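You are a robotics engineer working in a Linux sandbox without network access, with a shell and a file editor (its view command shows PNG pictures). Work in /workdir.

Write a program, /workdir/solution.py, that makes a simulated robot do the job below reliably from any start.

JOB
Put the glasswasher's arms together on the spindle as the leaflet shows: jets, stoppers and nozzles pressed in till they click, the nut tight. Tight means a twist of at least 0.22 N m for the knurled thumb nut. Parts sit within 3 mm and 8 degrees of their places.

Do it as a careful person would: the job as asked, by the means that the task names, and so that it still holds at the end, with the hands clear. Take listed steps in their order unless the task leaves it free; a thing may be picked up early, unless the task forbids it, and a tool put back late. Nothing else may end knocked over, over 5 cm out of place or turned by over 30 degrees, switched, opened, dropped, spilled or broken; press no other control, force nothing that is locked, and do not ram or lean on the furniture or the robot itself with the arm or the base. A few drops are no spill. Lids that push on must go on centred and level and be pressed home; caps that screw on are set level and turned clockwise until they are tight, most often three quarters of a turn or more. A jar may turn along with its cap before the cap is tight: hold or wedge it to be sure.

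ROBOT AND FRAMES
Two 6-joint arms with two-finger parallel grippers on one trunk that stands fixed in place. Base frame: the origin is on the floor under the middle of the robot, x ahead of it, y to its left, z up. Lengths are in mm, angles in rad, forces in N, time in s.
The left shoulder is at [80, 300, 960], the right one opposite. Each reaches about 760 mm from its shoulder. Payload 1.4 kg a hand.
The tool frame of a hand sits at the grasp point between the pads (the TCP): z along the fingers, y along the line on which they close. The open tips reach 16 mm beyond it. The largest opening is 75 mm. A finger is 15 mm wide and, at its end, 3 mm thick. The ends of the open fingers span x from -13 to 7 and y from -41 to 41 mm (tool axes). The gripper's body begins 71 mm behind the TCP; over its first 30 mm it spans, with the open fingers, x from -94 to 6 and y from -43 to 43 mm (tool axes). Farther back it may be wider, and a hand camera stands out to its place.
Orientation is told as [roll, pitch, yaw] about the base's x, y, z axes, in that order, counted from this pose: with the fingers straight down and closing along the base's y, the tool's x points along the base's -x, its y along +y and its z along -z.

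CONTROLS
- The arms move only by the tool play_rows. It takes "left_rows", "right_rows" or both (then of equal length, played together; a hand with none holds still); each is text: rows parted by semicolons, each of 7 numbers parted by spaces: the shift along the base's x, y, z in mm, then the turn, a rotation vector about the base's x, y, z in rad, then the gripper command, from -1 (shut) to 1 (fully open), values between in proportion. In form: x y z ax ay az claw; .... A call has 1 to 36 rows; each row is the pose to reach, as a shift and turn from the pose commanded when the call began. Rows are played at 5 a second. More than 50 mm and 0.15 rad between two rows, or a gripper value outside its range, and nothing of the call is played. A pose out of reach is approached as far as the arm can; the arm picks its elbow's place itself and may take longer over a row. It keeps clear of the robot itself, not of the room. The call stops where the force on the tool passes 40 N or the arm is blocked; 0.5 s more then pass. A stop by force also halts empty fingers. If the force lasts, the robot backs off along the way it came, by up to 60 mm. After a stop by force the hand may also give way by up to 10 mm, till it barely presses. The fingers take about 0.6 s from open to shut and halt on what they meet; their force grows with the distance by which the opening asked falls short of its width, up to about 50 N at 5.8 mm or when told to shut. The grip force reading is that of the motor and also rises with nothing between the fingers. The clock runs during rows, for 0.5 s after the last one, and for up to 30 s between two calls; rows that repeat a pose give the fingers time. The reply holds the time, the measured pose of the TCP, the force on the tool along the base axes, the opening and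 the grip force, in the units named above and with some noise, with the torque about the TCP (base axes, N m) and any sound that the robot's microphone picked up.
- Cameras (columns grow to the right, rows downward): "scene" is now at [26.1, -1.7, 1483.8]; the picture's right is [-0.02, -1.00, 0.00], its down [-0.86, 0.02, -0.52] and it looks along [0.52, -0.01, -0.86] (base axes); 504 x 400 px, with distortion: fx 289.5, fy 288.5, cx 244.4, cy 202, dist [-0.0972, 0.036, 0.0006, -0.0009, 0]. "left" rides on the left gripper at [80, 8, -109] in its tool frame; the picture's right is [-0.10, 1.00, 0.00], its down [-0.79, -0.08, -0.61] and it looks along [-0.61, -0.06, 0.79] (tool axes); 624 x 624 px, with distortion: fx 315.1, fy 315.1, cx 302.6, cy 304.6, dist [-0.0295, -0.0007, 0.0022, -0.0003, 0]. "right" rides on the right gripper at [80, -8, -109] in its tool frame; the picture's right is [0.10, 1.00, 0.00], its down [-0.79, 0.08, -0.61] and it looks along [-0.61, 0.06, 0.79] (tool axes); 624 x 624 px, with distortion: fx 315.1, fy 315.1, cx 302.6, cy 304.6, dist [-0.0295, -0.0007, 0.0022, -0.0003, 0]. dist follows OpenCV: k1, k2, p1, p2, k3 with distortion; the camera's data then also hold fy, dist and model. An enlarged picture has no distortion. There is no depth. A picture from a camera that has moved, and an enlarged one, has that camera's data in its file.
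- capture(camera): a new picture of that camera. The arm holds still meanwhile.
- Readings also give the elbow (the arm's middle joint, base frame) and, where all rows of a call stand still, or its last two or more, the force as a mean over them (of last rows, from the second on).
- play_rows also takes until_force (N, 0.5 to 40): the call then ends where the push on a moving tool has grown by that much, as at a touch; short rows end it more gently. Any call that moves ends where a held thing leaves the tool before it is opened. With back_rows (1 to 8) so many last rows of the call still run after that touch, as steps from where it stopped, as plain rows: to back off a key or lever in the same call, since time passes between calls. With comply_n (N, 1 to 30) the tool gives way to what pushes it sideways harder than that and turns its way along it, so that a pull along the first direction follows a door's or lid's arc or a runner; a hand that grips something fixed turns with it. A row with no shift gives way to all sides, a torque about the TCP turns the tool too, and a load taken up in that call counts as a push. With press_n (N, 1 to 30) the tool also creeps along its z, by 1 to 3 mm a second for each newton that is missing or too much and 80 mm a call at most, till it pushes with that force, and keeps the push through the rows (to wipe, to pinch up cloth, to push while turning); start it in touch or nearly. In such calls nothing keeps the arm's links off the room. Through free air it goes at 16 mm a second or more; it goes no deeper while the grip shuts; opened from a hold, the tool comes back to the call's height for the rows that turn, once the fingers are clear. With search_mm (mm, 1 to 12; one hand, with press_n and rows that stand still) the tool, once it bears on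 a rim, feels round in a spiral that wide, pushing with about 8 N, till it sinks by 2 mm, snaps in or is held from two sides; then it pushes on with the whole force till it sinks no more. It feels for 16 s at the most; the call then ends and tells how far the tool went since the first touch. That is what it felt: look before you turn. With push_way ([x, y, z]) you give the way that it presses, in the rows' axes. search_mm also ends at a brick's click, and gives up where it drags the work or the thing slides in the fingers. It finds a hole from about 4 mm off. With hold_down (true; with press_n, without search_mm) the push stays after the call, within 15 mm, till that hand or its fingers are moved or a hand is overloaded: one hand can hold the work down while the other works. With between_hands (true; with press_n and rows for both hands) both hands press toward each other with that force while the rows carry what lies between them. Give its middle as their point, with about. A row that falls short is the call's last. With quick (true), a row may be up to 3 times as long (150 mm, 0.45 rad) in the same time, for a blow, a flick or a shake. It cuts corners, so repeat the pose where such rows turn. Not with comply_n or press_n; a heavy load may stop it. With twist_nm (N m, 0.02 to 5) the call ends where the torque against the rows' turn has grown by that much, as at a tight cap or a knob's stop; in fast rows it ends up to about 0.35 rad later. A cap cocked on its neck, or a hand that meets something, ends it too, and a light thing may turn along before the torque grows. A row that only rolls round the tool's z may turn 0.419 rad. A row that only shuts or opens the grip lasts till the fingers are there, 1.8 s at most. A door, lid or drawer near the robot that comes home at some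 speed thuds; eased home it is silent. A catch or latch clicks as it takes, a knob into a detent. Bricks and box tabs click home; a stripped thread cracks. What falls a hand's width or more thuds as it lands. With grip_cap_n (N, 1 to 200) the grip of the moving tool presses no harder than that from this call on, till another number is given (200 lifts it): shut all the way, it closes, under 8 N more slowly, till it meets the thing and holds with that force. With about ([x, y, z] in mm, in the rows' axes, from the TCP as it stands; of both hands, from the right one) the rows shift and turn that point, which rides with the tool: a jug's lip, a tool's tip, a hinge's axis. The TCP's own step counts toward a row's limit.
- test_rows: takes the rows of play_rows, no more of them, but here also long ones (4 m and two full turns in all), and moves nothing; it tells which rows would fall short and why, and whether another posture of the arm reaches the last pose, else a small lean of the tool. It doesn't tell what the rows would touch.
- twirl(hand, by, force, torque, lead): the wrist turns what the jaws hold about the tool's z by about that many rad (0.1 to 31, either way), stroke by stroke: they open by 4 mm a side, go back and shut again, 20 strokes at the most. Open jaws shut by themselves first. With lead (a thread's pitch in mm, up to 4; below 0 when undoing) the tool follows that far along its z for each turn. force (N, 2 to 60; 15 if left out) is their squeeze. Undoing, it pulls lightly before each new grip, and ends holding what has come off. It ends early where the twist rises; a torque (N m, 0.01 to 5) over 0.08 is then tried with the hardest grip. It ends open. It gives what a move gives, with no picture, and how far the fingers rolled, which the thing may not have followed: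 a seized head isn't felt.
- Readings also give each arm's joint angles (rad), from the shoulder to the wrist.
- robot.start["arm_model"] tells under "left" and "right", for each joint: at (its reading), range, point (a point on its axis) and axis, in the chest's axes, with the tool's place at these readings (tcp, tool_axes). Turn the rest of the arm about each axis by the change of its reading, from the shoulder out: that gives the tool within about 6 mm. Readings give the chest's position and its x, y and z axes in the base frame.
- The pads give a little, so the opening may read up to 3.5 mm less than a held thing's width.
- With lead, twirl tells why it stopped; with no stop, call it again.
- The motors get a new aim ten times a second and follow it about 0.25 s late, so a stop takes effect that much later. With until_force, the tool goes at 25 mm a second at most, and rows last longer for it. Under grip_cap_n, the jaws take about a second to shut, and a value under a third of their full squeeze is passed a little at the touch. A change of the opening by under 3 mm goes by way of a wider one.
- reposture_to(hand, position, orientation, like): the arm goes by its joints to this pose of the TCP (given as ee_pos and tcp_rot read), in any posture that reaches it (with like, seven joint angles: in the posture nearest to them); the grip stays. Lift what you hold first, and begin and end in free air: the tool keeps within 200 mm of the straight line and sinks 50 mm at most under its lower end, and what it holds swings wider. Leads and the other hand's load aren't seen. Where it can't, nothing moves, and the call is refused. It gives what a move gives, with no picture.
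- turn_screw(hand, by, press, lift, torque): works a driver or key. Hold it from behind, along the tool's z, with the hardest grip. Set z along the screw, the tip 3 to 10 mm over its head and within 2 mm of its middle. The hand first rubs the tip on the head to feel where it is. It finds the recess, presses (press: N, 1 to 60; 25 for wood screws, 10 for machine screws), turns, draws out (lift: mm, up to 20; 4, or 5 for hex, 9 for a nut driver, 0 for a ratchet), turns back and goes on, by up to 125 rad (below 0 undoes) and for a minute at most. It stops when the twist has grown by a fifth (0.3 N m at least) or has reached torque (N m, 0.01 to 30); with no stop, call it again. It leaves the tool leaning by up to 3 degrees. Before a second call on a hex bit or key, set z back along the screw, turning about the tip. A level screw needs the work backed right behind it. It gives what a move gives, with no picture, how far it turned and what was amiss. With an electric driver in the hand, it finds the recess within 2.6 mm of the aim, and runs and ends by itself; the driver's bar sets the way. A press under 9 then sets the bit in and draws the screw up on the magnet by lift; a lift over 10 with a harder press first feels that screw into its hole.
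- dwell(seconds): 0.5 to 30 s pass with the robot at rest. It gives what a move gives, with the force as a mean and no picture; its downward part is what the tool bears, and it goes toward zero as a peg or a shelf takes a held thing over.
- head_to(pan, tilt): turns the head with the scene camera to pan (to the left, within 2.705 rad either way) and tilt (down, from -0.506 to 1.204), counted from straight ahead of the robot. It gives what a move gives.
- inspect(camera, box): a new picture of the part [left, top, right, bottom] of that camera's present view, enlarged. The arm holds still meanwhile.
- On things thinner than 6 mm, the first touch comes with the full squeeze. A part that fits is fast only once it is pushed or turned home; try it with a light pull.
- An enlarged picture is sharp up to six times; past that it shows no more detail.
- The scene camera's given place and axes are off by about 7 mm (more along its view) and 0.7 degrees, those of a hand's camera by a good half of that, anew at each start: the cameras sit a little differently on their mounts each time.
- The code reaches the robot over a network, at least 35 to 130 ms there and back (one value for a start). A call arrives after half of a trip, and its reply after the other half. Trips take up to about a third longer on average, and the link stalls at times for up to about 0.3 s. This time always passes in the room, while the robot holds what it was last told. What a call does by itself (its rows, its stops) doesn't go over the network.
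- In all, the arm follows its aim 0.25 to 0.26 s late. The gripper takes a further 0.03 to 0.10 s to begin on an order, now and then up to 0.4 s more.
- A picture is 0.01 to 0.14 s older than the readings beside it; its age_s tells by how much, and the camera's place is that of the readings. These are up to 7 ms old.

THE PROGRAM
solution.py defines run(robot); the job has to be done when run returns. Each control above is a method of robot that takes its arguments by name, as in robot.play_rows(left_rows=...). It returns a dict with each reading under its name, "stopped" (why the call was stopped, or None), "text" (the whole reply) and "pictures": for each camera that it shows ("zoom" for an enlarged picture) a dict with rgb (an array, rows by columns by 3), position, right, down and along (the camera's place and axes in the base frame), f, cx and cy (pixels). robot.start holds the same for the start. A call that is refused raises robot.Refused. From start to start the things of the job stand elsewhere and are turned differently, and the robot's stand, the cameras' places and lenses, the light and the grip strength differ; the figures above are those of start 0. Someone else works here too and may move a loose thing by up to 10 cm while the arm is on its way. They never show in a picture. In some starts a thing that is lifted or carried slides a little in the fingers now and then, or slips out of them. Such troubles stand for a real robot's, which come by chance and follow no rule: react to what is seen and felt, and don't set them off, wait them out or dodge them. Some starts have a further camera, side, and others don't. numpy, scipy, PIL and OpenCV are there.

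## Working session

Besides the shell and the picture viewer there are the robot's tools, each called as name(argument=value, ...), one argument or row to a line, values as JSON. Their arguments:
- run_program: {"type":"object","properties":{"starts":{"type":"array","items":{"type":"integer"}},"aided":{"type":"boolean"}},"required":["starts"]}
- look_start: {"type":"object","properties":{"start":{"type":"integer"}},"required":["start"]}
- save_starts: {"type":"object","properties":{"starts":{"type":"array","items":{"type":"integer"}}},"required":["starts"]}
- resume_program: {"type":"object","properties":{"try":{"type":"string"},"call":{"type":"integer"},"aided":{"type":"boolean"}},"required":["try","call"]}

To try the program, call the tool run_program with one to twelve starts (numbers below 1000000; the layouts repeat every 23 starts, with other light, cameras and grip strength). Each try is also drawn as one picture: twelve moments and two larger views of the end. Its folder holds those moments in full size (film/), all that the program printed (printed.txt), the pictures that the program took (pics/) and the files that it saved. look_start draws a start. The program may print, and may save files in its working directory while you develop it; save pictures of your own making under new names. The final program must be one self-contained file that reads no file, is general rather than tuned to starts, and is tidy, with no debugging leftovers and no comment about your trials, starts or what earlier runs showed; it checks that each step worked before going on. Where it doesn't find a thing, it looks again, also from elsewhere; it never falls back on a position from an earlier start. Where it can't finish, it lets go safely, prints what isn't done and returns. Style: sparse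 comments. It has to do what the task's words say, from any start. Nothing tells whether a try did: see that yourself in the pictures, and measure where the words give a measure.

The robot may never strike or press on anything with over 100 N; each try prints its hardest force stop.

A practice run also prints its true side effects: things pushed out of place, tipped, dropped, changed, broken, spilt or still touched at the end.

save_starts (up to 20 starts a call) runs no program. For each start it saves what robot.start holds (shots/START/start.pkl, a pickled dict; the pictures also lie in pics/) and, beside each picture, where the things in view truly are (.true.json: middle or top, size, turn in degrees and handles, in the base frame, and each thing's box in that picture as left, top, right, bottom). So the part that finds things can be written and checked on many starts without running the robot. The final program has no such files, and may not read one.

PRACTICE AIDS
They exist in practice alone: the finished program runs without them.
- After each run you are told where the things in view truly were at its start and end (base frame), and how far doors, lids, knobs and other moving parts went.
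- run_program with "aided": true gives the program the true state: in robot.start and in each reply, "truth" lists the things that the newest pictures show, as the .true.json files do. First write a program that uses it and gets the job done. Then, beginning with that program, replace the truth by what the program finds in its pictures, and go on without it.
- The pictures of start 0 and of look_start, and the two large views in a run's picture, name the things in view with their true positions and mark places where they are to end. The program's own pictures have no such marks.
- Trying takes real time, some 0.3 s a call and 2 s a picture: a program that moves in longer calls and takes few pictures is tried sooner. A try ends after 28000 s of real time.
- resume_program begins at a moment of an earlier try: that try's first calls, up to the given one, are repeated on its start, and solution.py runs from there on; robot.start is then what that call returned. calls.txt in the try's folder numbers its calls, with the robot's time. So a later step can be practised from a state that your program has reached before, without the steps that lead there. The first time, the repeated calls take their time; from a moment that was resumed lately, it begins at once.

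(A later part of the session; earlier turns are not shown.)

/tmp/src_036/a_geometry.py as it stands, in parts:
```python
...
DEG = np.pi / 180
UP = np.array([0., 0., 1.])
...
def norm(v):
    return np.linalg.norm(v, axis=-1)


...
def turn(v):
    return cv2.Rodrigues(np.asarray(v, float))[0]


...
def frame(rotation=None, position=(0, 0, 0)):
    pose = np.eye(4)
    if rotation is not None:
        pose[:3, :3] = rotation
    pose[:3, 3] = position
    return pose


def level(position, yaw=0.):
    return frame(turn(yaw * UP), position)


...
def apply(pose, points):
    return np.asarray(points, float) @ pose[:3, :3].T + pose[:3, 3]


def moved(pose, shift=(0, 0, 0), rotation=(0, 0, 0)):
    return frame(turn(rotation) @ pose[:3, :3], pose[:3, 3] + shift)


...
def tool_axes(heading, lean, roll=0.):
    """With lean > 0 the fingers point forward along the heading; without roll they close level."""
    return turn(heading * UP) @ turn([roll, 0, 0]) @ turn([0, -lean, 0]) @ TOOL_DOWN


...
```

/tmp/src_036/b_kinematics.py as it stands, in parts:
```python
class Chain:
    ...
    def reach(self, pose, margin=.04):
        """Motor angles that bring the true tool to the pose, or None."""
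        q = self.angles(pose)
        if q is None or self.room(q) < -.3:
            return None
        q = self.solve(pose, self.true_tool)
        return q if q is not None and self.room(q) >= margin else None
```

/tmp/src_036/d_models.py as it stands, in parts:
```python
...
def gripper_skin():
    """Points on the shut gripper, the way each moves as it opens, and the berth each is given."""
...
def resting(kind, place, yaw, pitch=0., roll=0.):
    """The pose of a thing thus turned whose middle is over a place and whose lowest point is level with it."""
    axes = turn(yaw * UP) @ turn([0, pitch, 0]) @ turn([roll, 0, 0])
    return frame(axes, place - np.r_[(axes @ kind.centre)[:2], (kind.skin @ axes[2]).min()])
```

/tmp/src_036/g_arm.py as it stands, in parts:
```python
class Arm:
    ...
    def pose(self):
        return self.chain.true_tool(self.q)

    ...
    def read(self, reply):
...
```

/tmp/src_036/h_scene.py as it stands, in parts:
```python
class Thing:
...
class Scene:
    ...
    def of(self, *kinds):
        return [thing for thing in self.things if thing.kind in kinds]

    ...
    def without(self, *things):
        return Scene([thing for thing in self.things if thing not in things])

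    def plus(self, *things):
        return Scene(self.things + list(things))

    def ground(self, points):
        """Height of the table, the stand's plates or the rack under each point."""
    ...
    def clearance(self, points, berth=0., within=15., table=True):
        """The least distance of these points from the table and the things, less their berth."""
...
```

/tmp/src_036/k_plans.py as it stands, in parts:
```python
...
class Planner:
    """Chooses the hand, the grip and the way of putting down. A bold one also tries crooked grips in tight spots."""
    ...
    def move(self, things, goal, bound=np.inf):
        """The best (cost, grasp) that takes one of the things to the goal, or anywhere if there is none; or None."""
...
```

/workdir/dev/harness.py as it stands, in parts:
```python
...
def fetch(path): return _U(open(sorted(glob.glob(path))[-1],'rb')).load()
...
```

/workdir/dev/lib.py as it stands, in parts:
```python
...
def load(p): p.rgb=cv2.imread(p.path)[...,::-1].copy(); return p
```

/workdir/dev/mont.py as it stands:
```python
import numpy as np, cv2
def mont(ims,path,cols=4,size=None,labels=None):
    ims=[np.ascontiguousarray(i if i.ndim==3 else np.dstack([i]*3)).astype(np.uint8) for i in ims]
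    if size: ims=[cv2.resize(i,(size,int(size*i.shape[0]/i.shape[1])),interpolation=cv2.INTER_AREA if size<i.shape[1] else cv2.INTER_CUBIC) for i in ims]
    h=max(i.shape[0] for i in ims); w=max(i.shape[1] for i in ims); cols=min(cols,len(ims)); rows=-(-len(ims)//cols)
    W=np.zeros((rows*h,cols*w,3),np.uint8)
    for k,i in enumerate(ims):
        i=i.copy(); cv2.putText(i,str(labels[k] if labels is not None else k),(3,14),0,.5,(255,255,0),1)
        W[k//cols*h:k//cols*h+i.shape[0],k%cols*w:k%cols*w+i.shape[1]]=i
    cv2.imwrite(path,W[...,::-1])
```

```bash
cd /workdir; sed -n 54,108p src/d_models.py; ls runs/036_start9/keep | tr '\n' ' '; ls runs/036_start9/pics | grep -v json | tail -30 | tr '\n' ' '
```

```text
def wash_arm():
    sockets = [(side * x, 26.) for x in (50, 83, 116, 149) for side in (-1, 1)]
    rings = [disc(11.2, 17.4, z, "grey", x, 6.7, 1.2) if abs(x) > 140 else disc(9.5, 17.4, z, "grey", x, 4.95, 1.2)
             for x, z in sockets]
    return Kind("wash arm", "grey", [bar([(139, 17), (167, 12)], 0, 18, 3, "grey"),
                                     disc(22, 0, 22, "grey", bore=6.6), *rings],
                waist=(1, 17), sockets=sockets, weight=1.2)


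def rinse_arm():
    sockets = [(side * x, 23.) for x in (60.5, 116) for side in (-1, 1)]
    rings = [disc(7, 15.4, z, "", x, 4) for x, z in sockets]
    return Kind("rinse arm", "grey", [bar([(135, 6.7)], 2, 16, 1, ""), disc(17, 0, 18, "", bore=6.7), *rings],
                waist=(3, 15), sockets=sockets, weight=1.8)


def stand():
    solids = [bar([(30, 150)], 0, 5, 1.5, "grey"), bar([(115, 30)], 0, 5, 1.5, "grey"), disc(22, 4, 19.5, ""),
              lathe([(6, 19), (6, 110.5)], ""), lathe([(4.95, 110), (4.95, 128), (3.8, 130)], "")]
    for order, at, half, seat in (([1, 0, 2], 133, 22.7, 30.5), ([0, 1, 2], 88, 12.75, 85.8)):
        horn = [(half, seat), (half - 4.8, seat), (half - 4.8, seat + 5.5), (half - 1.5, seat + 11), (half, seat + 11)]
        block = [(y, z) for y in (-half, half) for z in (5, seat)]
        for outline in (block, horn, [(-y, z) for y, z in horn]):
            solids += [Solid(np.array([(side * at + x, y, z) for x in (-4.8, 4.8) for y, z in outline])[:, order], "black")
                       for side in (-1, 1)]
    bolts = [lathe([(5, 4), (5, 8)], None, x, y) for x, y in ((55, 0), (-55, 0), (0, 70), (0, -70))]
    return Kind("stand", "grey", solids + bolts)


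BLUE = plug("blue jet", "blue", 4, 4.7, 6.6, [(8, 17), (5, 21.1)])
YELLOW = plug("yellow jet", "yellow", 2, 4.7, 6.6, [(8, 17), (5, 21.1)])
NOZZLE = plug("nozzle", "red", 4, 3.65, 6, [(7, 16.2), (3.6, 21)])
STOPPER = plug("stopper", "black", 2, 6.45, 7, [(10.45, 17.2), (9, 18.8)])
BUSH = Kind("bush", "white", [disc(16, 0, 12, "white", bore=6.5)], 2, (.6, 11.4))
SLEEVE = Kind("sleeve", "green", [disc(12.5, 0, 30, "green", bore=6.5)], 1, (.6, 29.4))
NUT = Kind("nut", "grey", [disc(17.8, 4.3, 18, "", bore=5.1, chamfer=.8, bevel=.8), lathe([(12, 0), (12, 4.5)], None)],
           1, (5, 17.4), weight=1.3)
WASH, RINSE, STAND = wash_arm(), rinse_arm(), stand()
RACK = Kind("rack", "white", [box((-80, 80), (-100, 100), (1.5, 20), "grey")])
LEAFLET = Kind("leaflet", "white", [box((0, 4), (-212, 212), (0, 300), "grey")])
LEAFLET_LEAN = frame(turn([0, 30 * DEG, 0]))
PLATFORM = Kind("platform", None, [box((-300, 175), (-440, 440), (0, 865), None)])
SPINDLE_TOP = 130.
FIXTURES = [STAND, RACK, LEAFLET]
PARTS = [WASH, RINSE, BLUE, YELLOW, NOZZLE, SLEEVE, BUSH, NUT, STOPPER]


def flipped(kind, pose):
    return pose @ frame(turn([np.pi, 0, 0]), kind.height * UP)


def resting(kind, place, yaw, pitch=0., roll=0.):
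    """The pose of a thing thus turned whose middle is over a place and whose lowest point is level with it."""
    axes = turn(yaw * UP) @ turn([0, pitch, 0]) @ turn([roll, 0, 0])
    return frame(axes, place - np.r_[(axes @ kind.centre)[:2], (kind.skin @ axes[2]).min()])
0056_step.pkl 0056_survey.pkl 0079_step.pkl 0080_step.pkl 0097_step.pkl 0121_step.pkl 0144_step.pkl 0145_step.pkl 0155_step.pkl 0178_review.pkl 0178_step.pkl 0203_step.pkl 0204_step.pkl 0224_step.pkl 0225_step.pkl 0228_step.pkl 0248_review.pkl 0248_step.pkl 0273_step.pkl 0274_step.pkl 0292_step.pkl 0312_step.pkl 0313_step.pkl 0333_review.pkl 0333_step.pkl 0354_review.pkl 0354_step.pkl 0375_review.pkl 0375_step.pkl 0396_end.pkl 0396_review.pkl 0396_step.pkl 350_zoom.png 357_zoom.png 362_right.png 364_right.png 366_right.png 369_right.png 374_left.png 376_left.png 378_left.png 385_right.png 387_right.png 389_right.png 391_right.png 396_left.png 398_left.png 400_left.png 407_right.png 409_right.png 411_right.png 413_right.png 418_left.png 420_left.png 422_left.png 429_right.png 431_right.png 433_right.png 435_right.png 440_left.png 442_left.png 444_left.png 
```

View /workdir/runs/036_start9/film.png

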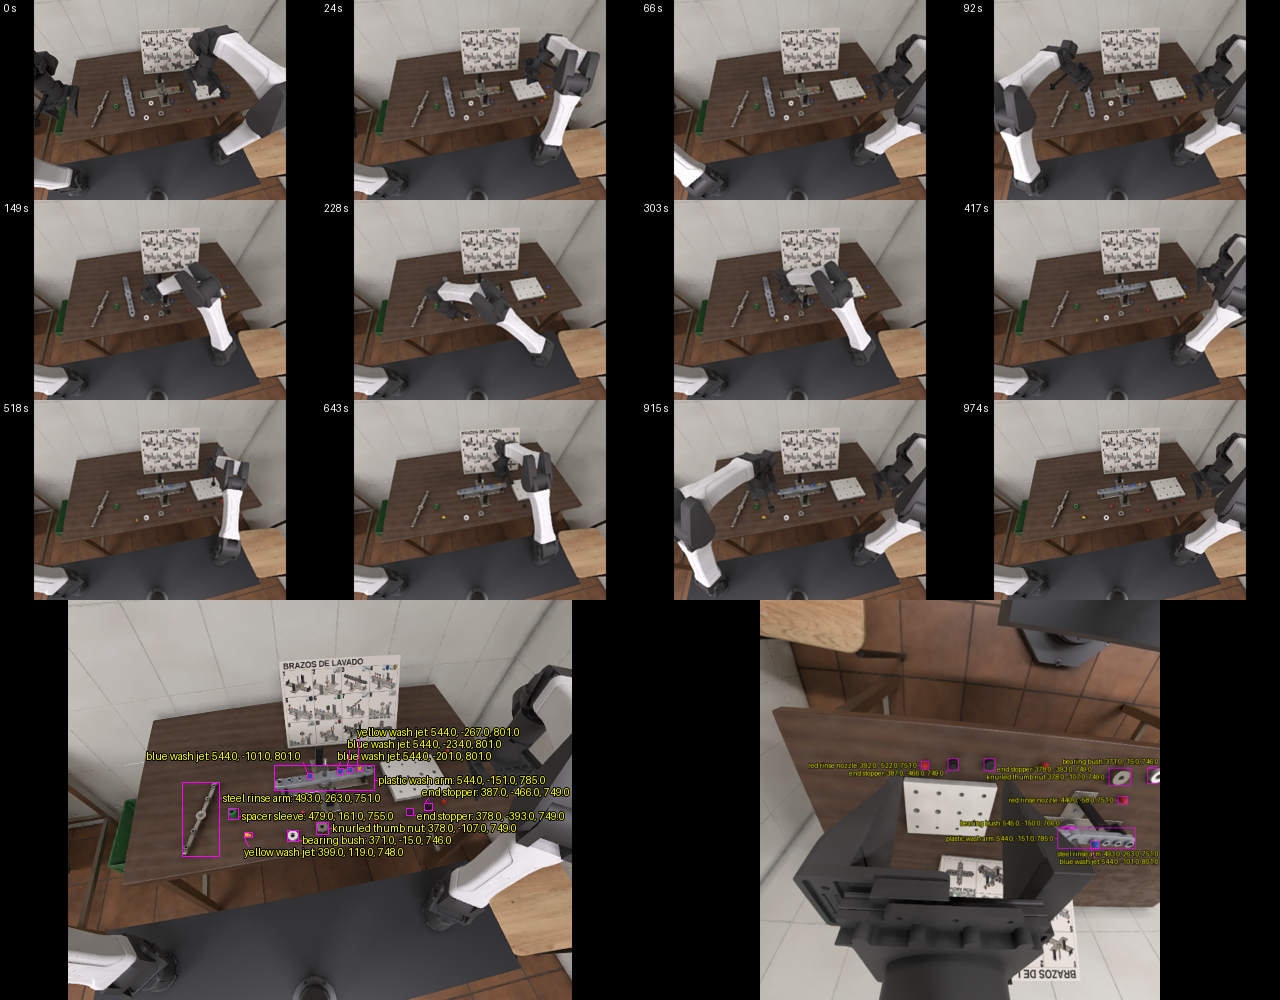

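```bash
cd /workdir; ls shots | tr '\n' ' '; ls shots/9/pics; python3 - <<'E'
import json,glob
for t in json.load(open(glob.glob('/workdir/shots/9/pics/*scene.true.json')[0]))['things'][:16]: print(t)
E
cat dev/mock.py | head -120
```

```text
0 1 10 11 12 13 14 15 16 17 18 19 2 3 4 5 6 7 8 9 000_left.json
000_left.png
000_left.true.json
000_right.json
000_right.png
000_right.true.json
000_scene.json
000_scene.png
000_scene.true.json
000_side.json
000_side.png
000_side.true.json
{'name': 'plastic wash arm', 'centre': [562.0, 79.0, 753.0], 'size': [334.0, 44.0, 26.0], 'yaw': 5.0, 'tilt': 0, 'foot_top_z': [740.0, 766.0], 'box': [177, 153, 203, 234]}
{'name': 'spacer sleeve', 'centre': [479.0, 161.0, 755.0], 'size': [25.0, 25.0, 30.0], 'yaw': -154.0, 'tilt': 0, 'foot_top_z': [740.0, 770.0], 'box': [160, 208, 170, 219]}
{'name': 'steel rinse arm', 'centre': [493.0, 263.0, 751.0], 'size': [270.0, 34.0, 23.0], 'yaw': 159.0, 'tilt': 0, 'foot_top_z': [740.0, 763.0], 'box': [114, 182, 151, 256]}
{'name': 'bearing bush', 'centre': [371.0, -15.0, 746.0], 'size': [32.0, 32.0, 12.0], 'yaw': 73.0, 'tilt': 0, 'foot_top_z': [740.0, 752.0], 'box': [219, 230, 230, 241]}
{'name': 'bearing bush', 'centre': [468.0, -61.0, 746.0], 'size': [32.0, 32.0, 12.0], 'yaw': -110.0, 'tilt': 0, 'foot_top_z': [740.0, 752.0], 'box': [229, 202, 239, 212]}
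{'name': 'knurled thumb nut', 'centre': [378.0, -107.0, 749.0], 'size': [35.0, 35.0, 19.0], 'yaw': -71.0, 'tilt': 0, 'foot_top_z': [740.0, 759.0], 'box': [248, 222, 260, 234]}
{'name': 'yellow wash jet', 'centre': [547.0, -267.0, 756.0], 'size': [16.0, 16.0, 22.0], 'yaw': -9.0, 'tilt': 0, 'foot_top_z': [745.0, 766.0], 'box': [287, 173, 291, 179]}
{'name': 'blue wash jet', 'centre': [650.0, -157.0, 756.0], 'size': [16.0, 16.0, 22.0], 'yaw': -41.0, 'tilt': 0, 'foot_top_z': [745.0, 766.0]}
{'name': 'blue wash jet', 'centre': [451.0, -195.0, 751.0], 'size': [16.0, 16.0, 22.0], 'yaw': 76.0, 'tilt': 0, 'foot_top_z': [740.0, 761.0]}
{'name': 'blue wash jet', 'centre': [494.0, -619.0, 751.0], 'size': [16.0, 16.0, 22.0], 'yaw': 28.0, 'tilt': 0, 'foot_top_z': [740.0, 761.0], 'box': [385, 171, 391, 176]}
{'name': 'blue wash jet', 'centre': [644.0, -518.0, 751.0], 'size': [16.0, 16.0, 22.0], 'yaw': -146.0, 'tilt': 0, 'foot_top_z': [740.0, 761.0]}
{'name': 'yellow wash jet', 'centre': [418.0, -559.0, 751.0], 'size': [16.0, 16.0, 22.0], 'yaw': -43.0, 'tilt': 0, 'foot_top_z': [740.0, 761.0]}
{'name': 'end stopper', 'centre': [378.0, -393.0, 749.0], 'size': [21.0, 21.0, 19.0], 'yaw': -133.0, 'tilt': 0, 'foot_top_z': [740.0, 759.0], 'box': [338, 208, 345, 215]}
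{'name': 'end stopper', 'centre': [387.0, -466.0, 749.0], 'size': [21.0, 21.0, 19.0], 'yaw': 101.0, 'tilt': 180, 'foot_top_z': [740.0, 759.0], 'box': [356, 203, 364, 210]}
{'name': 'red rinse nozzle', 'centre': [392.0, -522.0, 751.0], 'size': [14.0, 14.0, 22.0], 'yaw': 17.0, 'tilt': 0, 'foot_top_z': [740.0, 761.0]}
{'name': 'red rinse nozzle', 'centre': [542.0, -227.0, 756.0], 'size': [14.0, 14.0, 22.0], 'yaw': 21.0, 'tilt': 0, 'foot_top_z': [745.0, 766.0]}
# offline: the whole job on a kinematic mock with true vision and random slips
exec(open('/workdir/dev/lib.py').read())
import json
KIND={v:next(k for k in PARTS if k.name==n) for n,v in NAMES.items()}
class Refused(Exception): pass
class Mock:
    Refused=Refused
    def __init__(s,start,rng,slip):
        s.start=start; s.rng=rng; s.slip=slip; s.t=0; s.n=0
    def attach(s,job,true):
        s.job=job; s.true=true; s.H={h.side:dict(h=h,aim=h.motors.copy(),q=h.motors.copy(),open=75.,held=None,hold=None) for h in job.hands}; s.turns=0; s.snapped=set()
    def reply(s,heard=None,stopped=None):
        r={'stopped':stopped,'heard':heard,'t':s.t}; s.n+=1
        for side,d in s.H.items():
            p=d['h'].chain.forward(d['q'])
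            r.update({side+'_tcp_rot':Rotation.from_matrix(p[:3,:3]@TOOL_DOWN).as_euler('xyz'),side+'_ee_pos':p[:3,3],side+'_joint angles':np.insert(d['q'],2,0),side+'_opening':d['open'],side+'_ft_force':[0,0,0],side+'_finger_force':0,side+'_torque':[0,0,max(.08,(s.turns-6.2)*11)]})
        return r
    def dwell(s,seconds): s.t+=seconds; return s.reply()
    def reposture_to(s,hand,position,orientation,like):
        s.H[hand]['aim']=s.H[hand]['q'].copy(); s.t+=1; return s.reply()
    def seat_at(s,t,within):
        for seat in s.job.seats:
            if seat.kind is t.kind and norm((seat.pose[:3,3]-t.pose[:3,3])[:2])<within and tilt_of(t.pose)<.2 and not any(o is not t and o.kind is t.kind and norm(o.pose[:3,3]-seat.pose[:3,3])<3 for o in s.true.things):
                if t.pose[2,3]<(seat.pose[2,3]+t.kind.stem if t.kind.stem else TABLE+SPINDLE_TOP): return seat
    def land(s,t,scatter):
        others=s.true.without(t)
        if seat:=s.seat_at(t,5):
            t.pose=moved(seat.pose,(9.5 if t.kind is NUT else 2 if t.kind.stem and t not in s.snapped else 0)*UP); return
        for k in range(500):
            c=t.middle+s.rng.normal(size=3)*(scatter+k*.15); c[2]=TABLE; k_=t.kind
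            if not k_.round:
                roll=np.arctan2(t.pose[2,1],t.pose[2,2]); roll=np.sign(roll)*np.ceil(abs(roll)/(np.pi/2)-.2)*np.pi/2
                if abs(abs(roll)-np.pi/2)<.1 and abs(np.arctan2(t.pose[2,1],t.pose[2,2]))>1.7: roll=0
                args=(yaw_of(t.pose)+s.rng.normal()*(scatter+k*.15)/100,0,roll)
            elif scatter: args=[(0,0,0),(0,0,np.pi),(s.rng.uniform(0,6.3),np.pi/2,0)][s.rng.choice(3,p=[.15,.05,.8] if k_.stem or k_ is SLEEVE else [.8,.2,0] if k_ is NUT else [1,0,0])]
            else: args=(0,0,0) if t.pose[2,2]>.7 else (0,0,np.pi) if t.pose[2,2]<-.7 else (np.arctan2(t.pose[1,2],t.pose[0,2]),np.pi/2,0)
            if k_ in(SLEEVE,BUSH) and args[2]: args=(0,0,0)
            c[2]=others.ground(c[None])[0] if k_.round else TABLE
            pose=resting(k_,c,*args)
            if others.clearance(apply(pose,k_.skin),table=False)>-.3: t.pose=pose; return
    def play_rows(s,**k):
        side='left' if 'left_rows' in k else 'right'; d=s.H[side]; h=d['h']; rows=np.array([r.split() for r in k[side+'_rows'].split(';')],float)
        assert len(rows)<=36; steps=np.diff(np.vstack([np.zeros(7),rows]),axis=0); assert norm(steps[:,:3]).max()<=50 and norm(steps[:,3:6]).max()<=.155,steps
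        o=h.chain.forward(d['aim']); heard=None; s.t+=.7+.2*len(rows)
        for row in (rows if np.linalg.norm(h.bend-d.get('bend',0))<.004 else rows[-1:]):
            q=h.chain.solve(moved(o,row[:3],row[3:6]))
            if q is None: note('   mock: out of reach'); continue
            d['aim']=q; before=h.chain.true_tool(d['q']); q=q-h.bend; d['q']=np.clip(d['q'],q-Arm.BAND,q+Arm.BAND); tool=h.chain.true_tool(d['q']); t=d['held']
            if t:
                if t.kind is NUT and s.seat_at(t,4): s.turns-=gap(tool,before)[5]/2/np.pi; t.pose=moved(s.seat_at(t,4).pose,max(9.5-1.5*s.turns,0)*UP) if t.pose[2,3]<TABLE+124 else tool@d['hold']; continue
                t.pose=tool@d['hold']
                if t.kind.stem and (seat:=s.seat_at(t,3)) and t.pose[2,3]<seat.pose[2,3]+1.5 and t not in s.snapped and d['lucky']: s.snapped.add(t); heard='snap'
                d['fuse']-=1
                if d['fuse']==0:
                    d['held']=None; d['open']=0.; s.land(t,3+(t.pose[2,3]-TABLE)/3); note('   mock: slip',t); d['aim']=d['q'].copy()
                    return s.reply('thud','the held thing left the tool')
            elif d['open']<1:
                tip=apply(tool,[3,0,16])
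                for t in s.true.things:
                    if t.kind.stem and s.seat_at(t,3) and t not in s.snapped and norm(tip-t.middle-10*UP)<5: s.snapped.add(t); heard='snap'; s.land(t,0)
                    elif t.kind in PARTS and t.kind.round and not s.seat_at(t,3) and t.distance(tip[None])[0]<3: t.pose=moved(t.pose,(tool-before)[:3,3]*[1,1,0]); d['pushed']=t
        d['bend']=h.bend
        if t:=d.pop('pushed',None): s.land(t,1)
        want=(rows[-1,6]+1)*37.5; tool=h.chain.true_tool(d['q'])
        if d['held'] and want>d['open']: t=d['held']; d['held']=None; t.kind is NUT and s.turns>.5 or s.land(t,0)
        if not d['held'] and want<1<d['open']:
            near=[t for t in s.true.things if t.kind in PARTS and t.distance(apply(tool,[[0,0,12],[4,0,14],[-4,0,10]])).min()<.5]
            if near:
                t=min(near,key=lambda t:t.kind.radius); d.update(held=t,hold=inverse(tool)@t.pose,open=h.width-1,lucky=s.rng.random()<.7,fuse=s.rng.integers(12,45) if s.rng.random()<s.slip and not s.seat_at(t,4) else -1)
        if not d['held']: d['open']=want
        return s.reply(heard)
class MockJob(Job):
    def twin(s,thing,within):
        T=[t for t in s.robot.true.of(thing.kind) if norm(t.middle-thing.middle)<within]
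        return min(T,key=lambda t:norm(t.middle-thing.middle)) if T else None
    def measure(s,hand,thing,point):
        if t:=s.twin(thing,8):
            if norm(t.middle-thing.middle)>.5 or abs(t.pose[:3,2]@thing.pose[:3,2])<.99: thing.pose=t.pose if thing.kind.round or t.pose[:3,0]@thing.pose[:3,0]>0 else t.pose@level((0,0,0),np.pi)
        return bool(t)
    def measure_hold(s,hand,picture=None): return False
    def aim(s,*a): return np.zeros(3),False
    def protrusion(s,hand,seat): t=s.twin(seat.thing,5); return t and t.pose[2,3]-seat.pose[2,3]
    def photograph(s,viewpoints):
        for hand,pose in viewpoints[:2]:
            try: s.take_turn(hand); hand.travel(s.scene,pose); hand.set_opening(75)
            except Trouble as e: note('   mock: no viewpoint',e)
    def review(s,pictures):
        s.scene.things=[t for t in s.scene.things if t.fitted or t.kind not in PARTS]
        s.scene.things+=[Thing(t.kind,t.pose) for t in s.robot.true.of(*PARTS) if not any(o.kind is t.kind and norm(o.middle-t.middle)<10 for o in s.scene.things)]
def layout(n):
    T={}
    for f in glob.glob(f'shots/{n}/pics/*.true.json'):
        d=json.load(open(f))
        for t in (d if isinstance(d,list) else d['things']): T[t['name'],tuple(t['centre'])]=t
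    return list(T.values())
def mock(path,seed,slip):
    old=fetch(path); rng=np.random.default_rng(seed); start=pickle.load(open('shots/0/start.pkl','rb')); r=Mock(start,rng,slip); SPY[0]=r
    job=MockJob(r); job.robot=r; job.scene=old.scene; job.spots=old.spots
    for h,o in zip(job.hands,old.hands):
        h.chain,h.lens=o.chain,o.lens; h.motors=h.aim=h.chain.reach(h.home)
    stand=job.stand; stand.pose=level(np.r_[apply(stand.pose,40*UP)[:2],TABLE],yaw_of(stand.pose)); job.steps=leaflet_steps(stand.pose)
    r.attach(job,Scene([Thing(t.kind,t.pose) for t in job.scene.things])); t0=time.time(); TROUBLES[0]=25
    LOG[0]=open(f'/tmp/mock_{seed}.log','w')
    try: job.assemble(); job.stand_back(); end='ok'
    except (Hopeless,Trouble,Abort) as e: end=repr(e)
    except Exception: end=traceback.format_exc()
    print(path,seed,end,f'robot {r.t:.0f}s calls {r.n} cpu {time.time()-t0:.0f}s left',sum(not s.done for s in job.seats),'snapped',len(r.snapped),'turns %.1f'%r.turns,flush=True)
keep=show=lambda *a,**k:None
if __name__=='__main__':
    for a in sys.argv[2:]:
        d,seed=a.split(':'); mock(sorted(glob.glob(f'runs/{d}/keep/*step.pkl'))[0],int(seed),float(sys.argv[1]))
```

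```bash
cd /workdir; cat > /tmp/t_l.py <<'E'
import json,glob,numpy as np
for n in range(20):
    T={}
    for f in glob.glob(f'shots/{n}/pics/*.true.json')+glob.glob(f'runs/*_start{n}/pics/000*.true.json'):
        for t in json.load(open(f))['things']: T[t['name'],tuple(t['centre'])]=t
    T=list(T.values()); st=[t for t in T if 'stand' in t['name'] or 'spindle' in t['name']]
    parts=[t for t in T if not any(w in t['name'] for w in('stand','spindle','leaflet','holder'))]
    s=st[0]['centre'] if st else None
    out=[]
    for t in parts:
        if 'arm' in t['name']: continue
        c=np.array(t['centre']); r=min(np.hypot(c[0]-60,c[1]-y) for y in(300,-300))
        odd=t['foot_top_z'][0]>741 or t['tilt'] or r>630
        if odd: out.append(f"{t['name'].split()[0][:4]}{t['name'].split()[-1][:3]}{(c[:2]-s[:2]).astype(int).tolist() if s else c[:2]} z{t['foot_top_z'][0]-740:.0f} t{t['tilt']} r{r:.0f}")
    print(n,len(parts),s,'; '.join(out))
E
python3 /tmp/t_l.py
```

```text
0 16 None 
1 16 None bluejet[544.   0.] z5 t0 r569
2 16 None spacsle[682.  84.] z0 t0 r658; bluejet[474. -45.] z5 t0 r486
3 16 None bluejet[587. -84.] z5 t0 r570
4 16 None bluejet[ 529. -169.] z5 t0 r487
5 16 None bluejet[ 479. -241.] z1 t90 r423
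6 16 None bluejet[469. -67.] z5 t0 r471; rednoz[529. -91.] z5 t0 r513
7 16 None bearbus[741. 385.] z0 t0 r686
8 16 None 
9 16 None yelljet[ 547. -267.] z5 t0 r488; bluejet[ 650. -157.] z5 t0 r607; endsto[ 387. -466.] z0 t180 r367; rednoz[ 542. -227.] z5 t0 r487
10 16 None rednoz[535.  33.] z5 t0 r545
11 16 None yelljet[ 434. -265.] z11 t6 r376; rednoz[572. -86.] z5 t0 r555
12 16 None 
13 16 None bluejet[ 462. -300.] z11 t5 r402; yelljet[665. -79.] z0 t0 r644
14 16 None spacsle[703. 340.] z0 t0 r644; bluejet[512. -51.] z5 t0 r516; bluejet[547. -80.] z5 t0 r534; endsto[ 551. -132.] z5 t0 r519
15 16 None knurnut[657. -40.] z0 t0 r651; yelljet[ 529. -115.] z-2 t90 r504; bluejet[519. 120.] z3 t90 r493
16 16 None bluejet[ 547. -157.] z5 t0 r508; bluejet[ 501. -119.] z5 t0 r477; rednoz[585. -91.] z5 t0 r565
17 16 None bluejet[554.  34.] z5 t0 r561
18 16 None yelljet[503. -46.] z5 t0 r511; yelljet[ 688. -429.] z-2 t90 r641; rednoz[ 546. -168.] z5 t0 r504
19 16 None spacsle[697. 389.] z0 t0 r643; bluejet[ 547. -140.] z5 t0 r513
```

```bash
cd /workdir; grep -a "shove" runs/03[56]_start*/log.txt | head; grep -n "def tool_axes" -A10 src/a_geometry.py; cat src/h_scene.py; cat > /tmp/t_s.py <<'E'
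exec(open('/workdir/dev/lib.py').read())
j=fetch(f'runs/036_start9/keep/{sys.argv[1]}_step.pkl')
jet=min(j.scene.of(BLUE),key=lambda t:norm(t.middle-[645,-161,750])); others=j.scene.without(jet); h=[h for h in j.hands if h.side=='right'][0]
pts=gripper_skin()[0]; out=[]
for hd,l,r in product(np.arange(-90,121,10),np.arange(-30,60,10),np.arange(-70,71,10)):
    A=tool_axes(hd*DEG,l*DEG,r*DEG); z=pts@A[2]; tip=pts[z<z.min()+1].mean(0)
    if tip[2]<5: continue
    tool=frame(A,jet.pose[:3,3]+17*UP-A@tip); q=h.chain.reach(tool)
    if q is None: continue
    c=h.clearance(others,tool,0,q); c2=h.clearance(others,moved(tool,[0,10,0]),0,q)
    if c>-1: out.append((round(min(c,c2),1),round(c,1),hd,l,r,round(q[2],2)))
for o in sorted(out)[::-1][:25]: print(*o)
E
python3 /tmp/t_s.py 0080
```

```text
107:def tool_axes(heading, lean, roll=0.):
108-    """With lean > 0 the fingers point forward along the heading; without roll they close level."""
109-    return turn(heading * UP) @ turn([roll, 0, 0]) @ turn([0, -lean, 0]) @ TOOL_DOWN
110-
111-
112-def lean_of(tool):
113-    return np.arctan2(-tool[2, 0], -tool[2, 2])
114-
115-
116-def tip_onto(a, b):
117-    """Smallest rotation that takes direction a to b."""


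class Thing:
    def __init__(self, kind, pose):
        self.kind, self.pose = kind, pose
        self.fitted = False

    @property
    def middle(self):
        return apply(self.pose, self.kind.centre)

    @property
    def upright(self):
        return tilt_of(self.pose) < 25 * DEG

    def distance(self, points, within=30.):
        """Each point's distance from the thing, exact only up to within."""
        local = apply(inverse(self.pose), points)
        result = np.full(len(points), within)
        near = np.flatnonzero((np.abs(local - self.kind.centre) < self.kind.half + within).all(1))
        if len(near):
            local = local[near]
            low, high = local.min(0) - within, local.max(0) + within
            for solid in self.kind.solids:
                if (solid.low < high).all() and (solid.high > low).all():
                    result[near] = np.minimum(result[near], solid.distance(local))
        return result


class Scene:
    """What is known of the things on the table."""

    def __init__(self, things=None):
        self.things = [Thing(PLATFORM, np.eye(4))] if things is None else things

    def of(self, *kinds):
        return [thing for thing in self.things if thing.kind in kinds]

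    def loose(self, *kinds):
        return [thing for thing in self.of(*kinds or PARTS) if not thing.fitted]

    def without(self, *things):
        return Scene([thing for thing in self.things if thing not in things])

    def plus(self, *things):
        return Scene(self.things + list(things))

    def ground(self, points):
        """Height of the table, the stand's plates or the rack under each point."""
        height = np.full(points.shape[:-1], TABLE)
        for thing in self.of(STAND, RACK):
            local = apply(inverse(thing.pose), points)[..., :2]
            for solid in thing.kind.solids[:2]:
                height[(np.abs(local) < solid.high[:2]).all(-1)] = TABLE + solid.high[2]
        return height

    def clearance(self, points, berth=0., within=15., table=True):
        """The least distance of these points from the table and the things, less their berth."""
        gaps = np.minimum(points[:, 2] - TABLE, within) if table else np.full(len(points), within)
        low, high = points.min(0), points.max(0)
        for thing in self.things:
            centre = apply(thing.pose, thing.kind.centre)
            reach = np.abs(thing.pose[:3, :3]) @ thing.kind.half + within
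            if (centre - reach < high).all() and (centre + reach > low).all():
                gaps = np.minimum(gaps, thing.distance(points, within))
        return (gaps - berth).min()

    def views(self, pictures, point, radius, most=6):
        """The nearest pictures that show this place, each with what may stand in the way."""
        views = []
        for picture in sorted(pictures, key=lambda p: norm(p.eye - point)):
            depth = picture.local(point)[2]
            if depth < 40 or not picture.shows(picture.project(point), 8 - max(radius - 25, 0) * picture.f / depth):
                continue
            hiding = [(gripper(picture.opening)[:-2], picture.tool)]
            ray = np.linspace(picture.eye, point, 60)
            hiding += [(thing.kind.solids, thing.pose) for thing in self.things
                       if thing.distance(ray, radius + 6).min() < radius + 5]
            around = point + vec((0, 0, 4), (.6, 0, 0), (-.6, 0, 0), (0, .6, 0), (0, -.6, 0)) * [radius, radius, 1]
            if in_sight(picture, around, hiding).sum() >= 3:
                views.append((picture, hiding))
            if len(views) == most:
                break
        return views
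-0.8 3.8 10 30 50 0.57
-1.7 3.4 -20 10 60 0.93
-2.1 3.6 -10 20 60 0.99
-2.3 2.6 -20 10 50 0.77
-2.4 3.3 20 40 50 0.77
-2.7 1.8 -30 0 50 0.65
-2.8 2.9 -10 20 50 0.9
-2.8 1.8 0 30 50 1.03
-3.6 1.2 10 30 40 0.63
-3.9 1.6 -30 10 60 1.24
-3.9 0.9 20 40 40 0.87
-4.0 0.2 -30 0 60 0.9
-4.3 1.6 -20 20 60 1.28
-4.3 0.5 30 40 30 0.57
-4.4 0.5 -30 10 50 1.11
-4.8 1.1 10 40 50 1.14
-4.8 -0.4 -10 30 50 1.28
-4.9 0.7 -20 20 50 1.19
-5.0 -0.0 -40 0 50 1.05
-5.1 -1.0 0 30 40 1.0
-5.5 -0.5 0 40 50 1.36
-5.5 -0.9 10 40 40 1.16
-5.5 -0.9 -20 20 40 1.06
-5.6 -0.3 -40 10 60 1.45
-5.6 -0.7 30 50 30 1.12
```

```bash
cd /workdir; cat > /tmp/t_s.py <<'E'
exec(open('/workdir/dev/lib.py').read())
j=fetch(f'runs/036_start9/keep/{sys.argv[1]}_step.pkl')
jet=min(j.scene.of(BLUE),key=lambda t:norm(t.middle-[645,-161,750])); others=j.scene.without(jet)
for a in range(-180,180,30):
    row=[]
    for d in (15,30,45):
        p=jet.pose[:3,3]+d*turn(a*DEG*UP)[:,0]; p[2]=others.ground(p[None])[0]
        for pose in (resting(BLUE,p,a*DEG,np.pi/2),level(p)):
            t=Thing(BLUE,pose)
            if others.clearance(apply(pose,BLUE.skin)+UP)<-1: row.append('   x   '); continue
            r=[Planner(j.hands,others.plus(t),bold=b).move([t],None) for b in (False,True)]
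            row.append('/'.join(f'{x[0]:3.0f}' if x else '  -' for x in r))
    print(a,*row,sep=' | ')
E
time python3 /tmp/t_s.py 0080
```

```text
-180 |    x    |    x    |    x    |   -/  3 |   -/  7 |   4/  1
-150 |    x    |    x    |   1/  1 |   1/  1 |    x    |    x   
-120 |   -/  - |   -/  3 |    x    |    x    |   1/  1 |   1/  1
-90 |   -/  - |   -/  4 |   -/  4 |   2/  1 |   -/  2 |   1/  1
-60 |   -/  - |   -/  4 |   -/  - |   2/  1 |   -/  3 |   1/  1
-30 |    x    |    x    |   -/  - |   3/  2 |   -/  - |   -/  3
0 |   -/  - |   -/  - |   -/  - |   -/  5 |   -/  - |   -/  5
30 |    x    |    x    |   -/  - |   -/  - |   -/  - |   -/  -
60 |   -/  - |   -/  - |   -/  - |   -/  - |   -/  - |   -/  8
90 |   -/  - |   -/  - |   -/  - |   -/ 10 |   -/  - |   -/  2
120 |    x    |    x    |    x    |    x    |    x    |    x   
150 |    x    |    x    |    x    |    x    |   -/  4 |   2/  2
real	2m4.526s
user	2m4.558s
sys	0m0.148s
```

```bash
cd /workdir; cat > /tmp/t_lag.py <<'E'
import pickle,glob,numpy as np
np.set_printoptions(precision=0,suppress=True,linewidth=200)
R=[]
for f in sorted(glob.glob('runs/036_start*/lags.pkl')):
    for side,start,m,way,lag,step,free,a,b in pickle.load(open(f,'rb')):
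        if free and np.abs(lag).max()<.09: R.append((f+side,m[2],way,lag*1e3,np.abs(m-start)>.004))
for j in (1,2,3):
    print('joint',j)
    for lo,hi in((.4,.6),(.6,.7),(.7,.8),(.8,.95),(.95,1.2),(1.2,1.6),(1.6,2.1),(2.1,3)):
        o=[]
        for w in(1,-1):
            v=np.array([r[3][j] for r in R if lo<r[1]<=hi and r[2][j]==w and r[4][j]]); o+=[np.median(v),v.std(),len(v)] if len(v) else [np.nan]*3
        print('  ',lo,hi,np.array(o),'centre %.0f half %.0f'%((o[0]+o[3])/2,(o[0]-o[3])/2))
for k in sorted({r[0] for r in R}):
    o=[]
    for lo,hi in((.4,.85),(.85,1.3),(1.3,3)):
        c=[np.median([r[3][2] for r in R if r[0]==k and lo<r[1]<=hi and r[2][2]==w and r[4][2]] or [np.nan]) for w in(1,-1)]; o+=[np.mean(c)]
    print(k[9:].replace('/lags.pkl',' '),np.array(o),end='; ')
E
python3 /tmp/t_lag.py 2>/dev/null
```

```text
joint 1
   0.4 0.6 [ 22.  12.  60. -29.  14.  27.] centre -4 half 26
   0.6 0.7 [ 26.   7. 150. -33.  10.  60.] centre -4 half 29
   0.7 0.8 [ 25.   7. 128. -30.  12.  63.] centre -2 half 27
   0.8 0.95 [ 26.   5. 172. -32.   5.  79.] centre -3 half 29
   0.95 1.2 [ 24.   4. 295. -30.   5. 232.] centre -3 half 27
   1.2 1.6 [ 21.   4. 330. -26.   5. 260.] centre -2 half 23
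   1.6 2.1 [ 20.   3. 297. -21.   5. 243.] centre -0 half 21
   2.1 3 [ 17.   3. 187. -22.   3.  78.] centre -3 half 19
joint 2
   0.4 0.6 [ -2.  15.  22. -10.  22.  69.] centre -6 half 4
   0.6 0.7 [  9.  14.  77. -19.  15. 134.] centre -5 half 14
   0.7 0.8 [ 10.  13.  78. -18.  13. 135.] centre -4 half 14
   0.8 0.95 [ 11.   9. 117. -19.  10. 154.] centre -4 half 15
   0.95 1.2 [ 12.   9. 318. -18.   8. 245.] centre -3 half 15
   1.2 1.6 [ 12.   5. 342. -17.   6. 223.] centre -3 half 15
   1.6 2.1 [ 12.   5. 402. -17.   4. 115.] centre -3 half 14
   2.1 3 [ 11.   4. 166. -15.   4.  67.] centre -2 half 13
joint 3
   0.4 0.6 [ 11.  13.  56. -13.  11.  28.] centre -1 half 12
   0.6 0.7 [ 13.  10. 102. -15.  11. 124.] centre -1 half 14
   0.7 0.8 [ 13.   8. 128. -13.  10. 101.] centre -0 half 13
   0.8 0.95 [ 14.   8. 114. -12.   8. 171.] centre 1 half 13
   0.95 1.2 [ 13.   6. 222. -14.   6. 405.] centre -1 half 13
   1.2 1.6 [ 11.   4. 302. -12.   6. 304.] centre -0 half 12
   1.6 2.1 [ 11.   4. 197. -13.   5. 356.] centre -1 half 12
   2.1 3 [ 11.   5.  59. -16.   6. 201.] centre -2 half 14
start0 left [-4. -2. -1.]; start0 right [-4. -6. -4.]; start1 left [-5. -2. -2.]; start1 right [ 3. -3. -2.]; start11 left [-4. -5. -3.]; start11 right [-3. -4. -4.]; start15 left [-8. -4. -3.]; start15 right [-9. -4. -3.]; start17 left [-5. -2. -3.]; start17 right [-6. -4. -2.]; start2 left [-7. -3. -2.]; start2 right [-4. -2. -2.]; start4 left [-8. -2. -3.]; start4 right [-4. -2. -2.]; start5 left [-10.  -3.  -1.]; start5 right [-0. -1. -3.]; start7 left [-1. -1. -2.]; start7 right [-3. -4. -1.]; start9 left [nan -5. -1.]; start9 right [-0. -2. -3.]; 
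```

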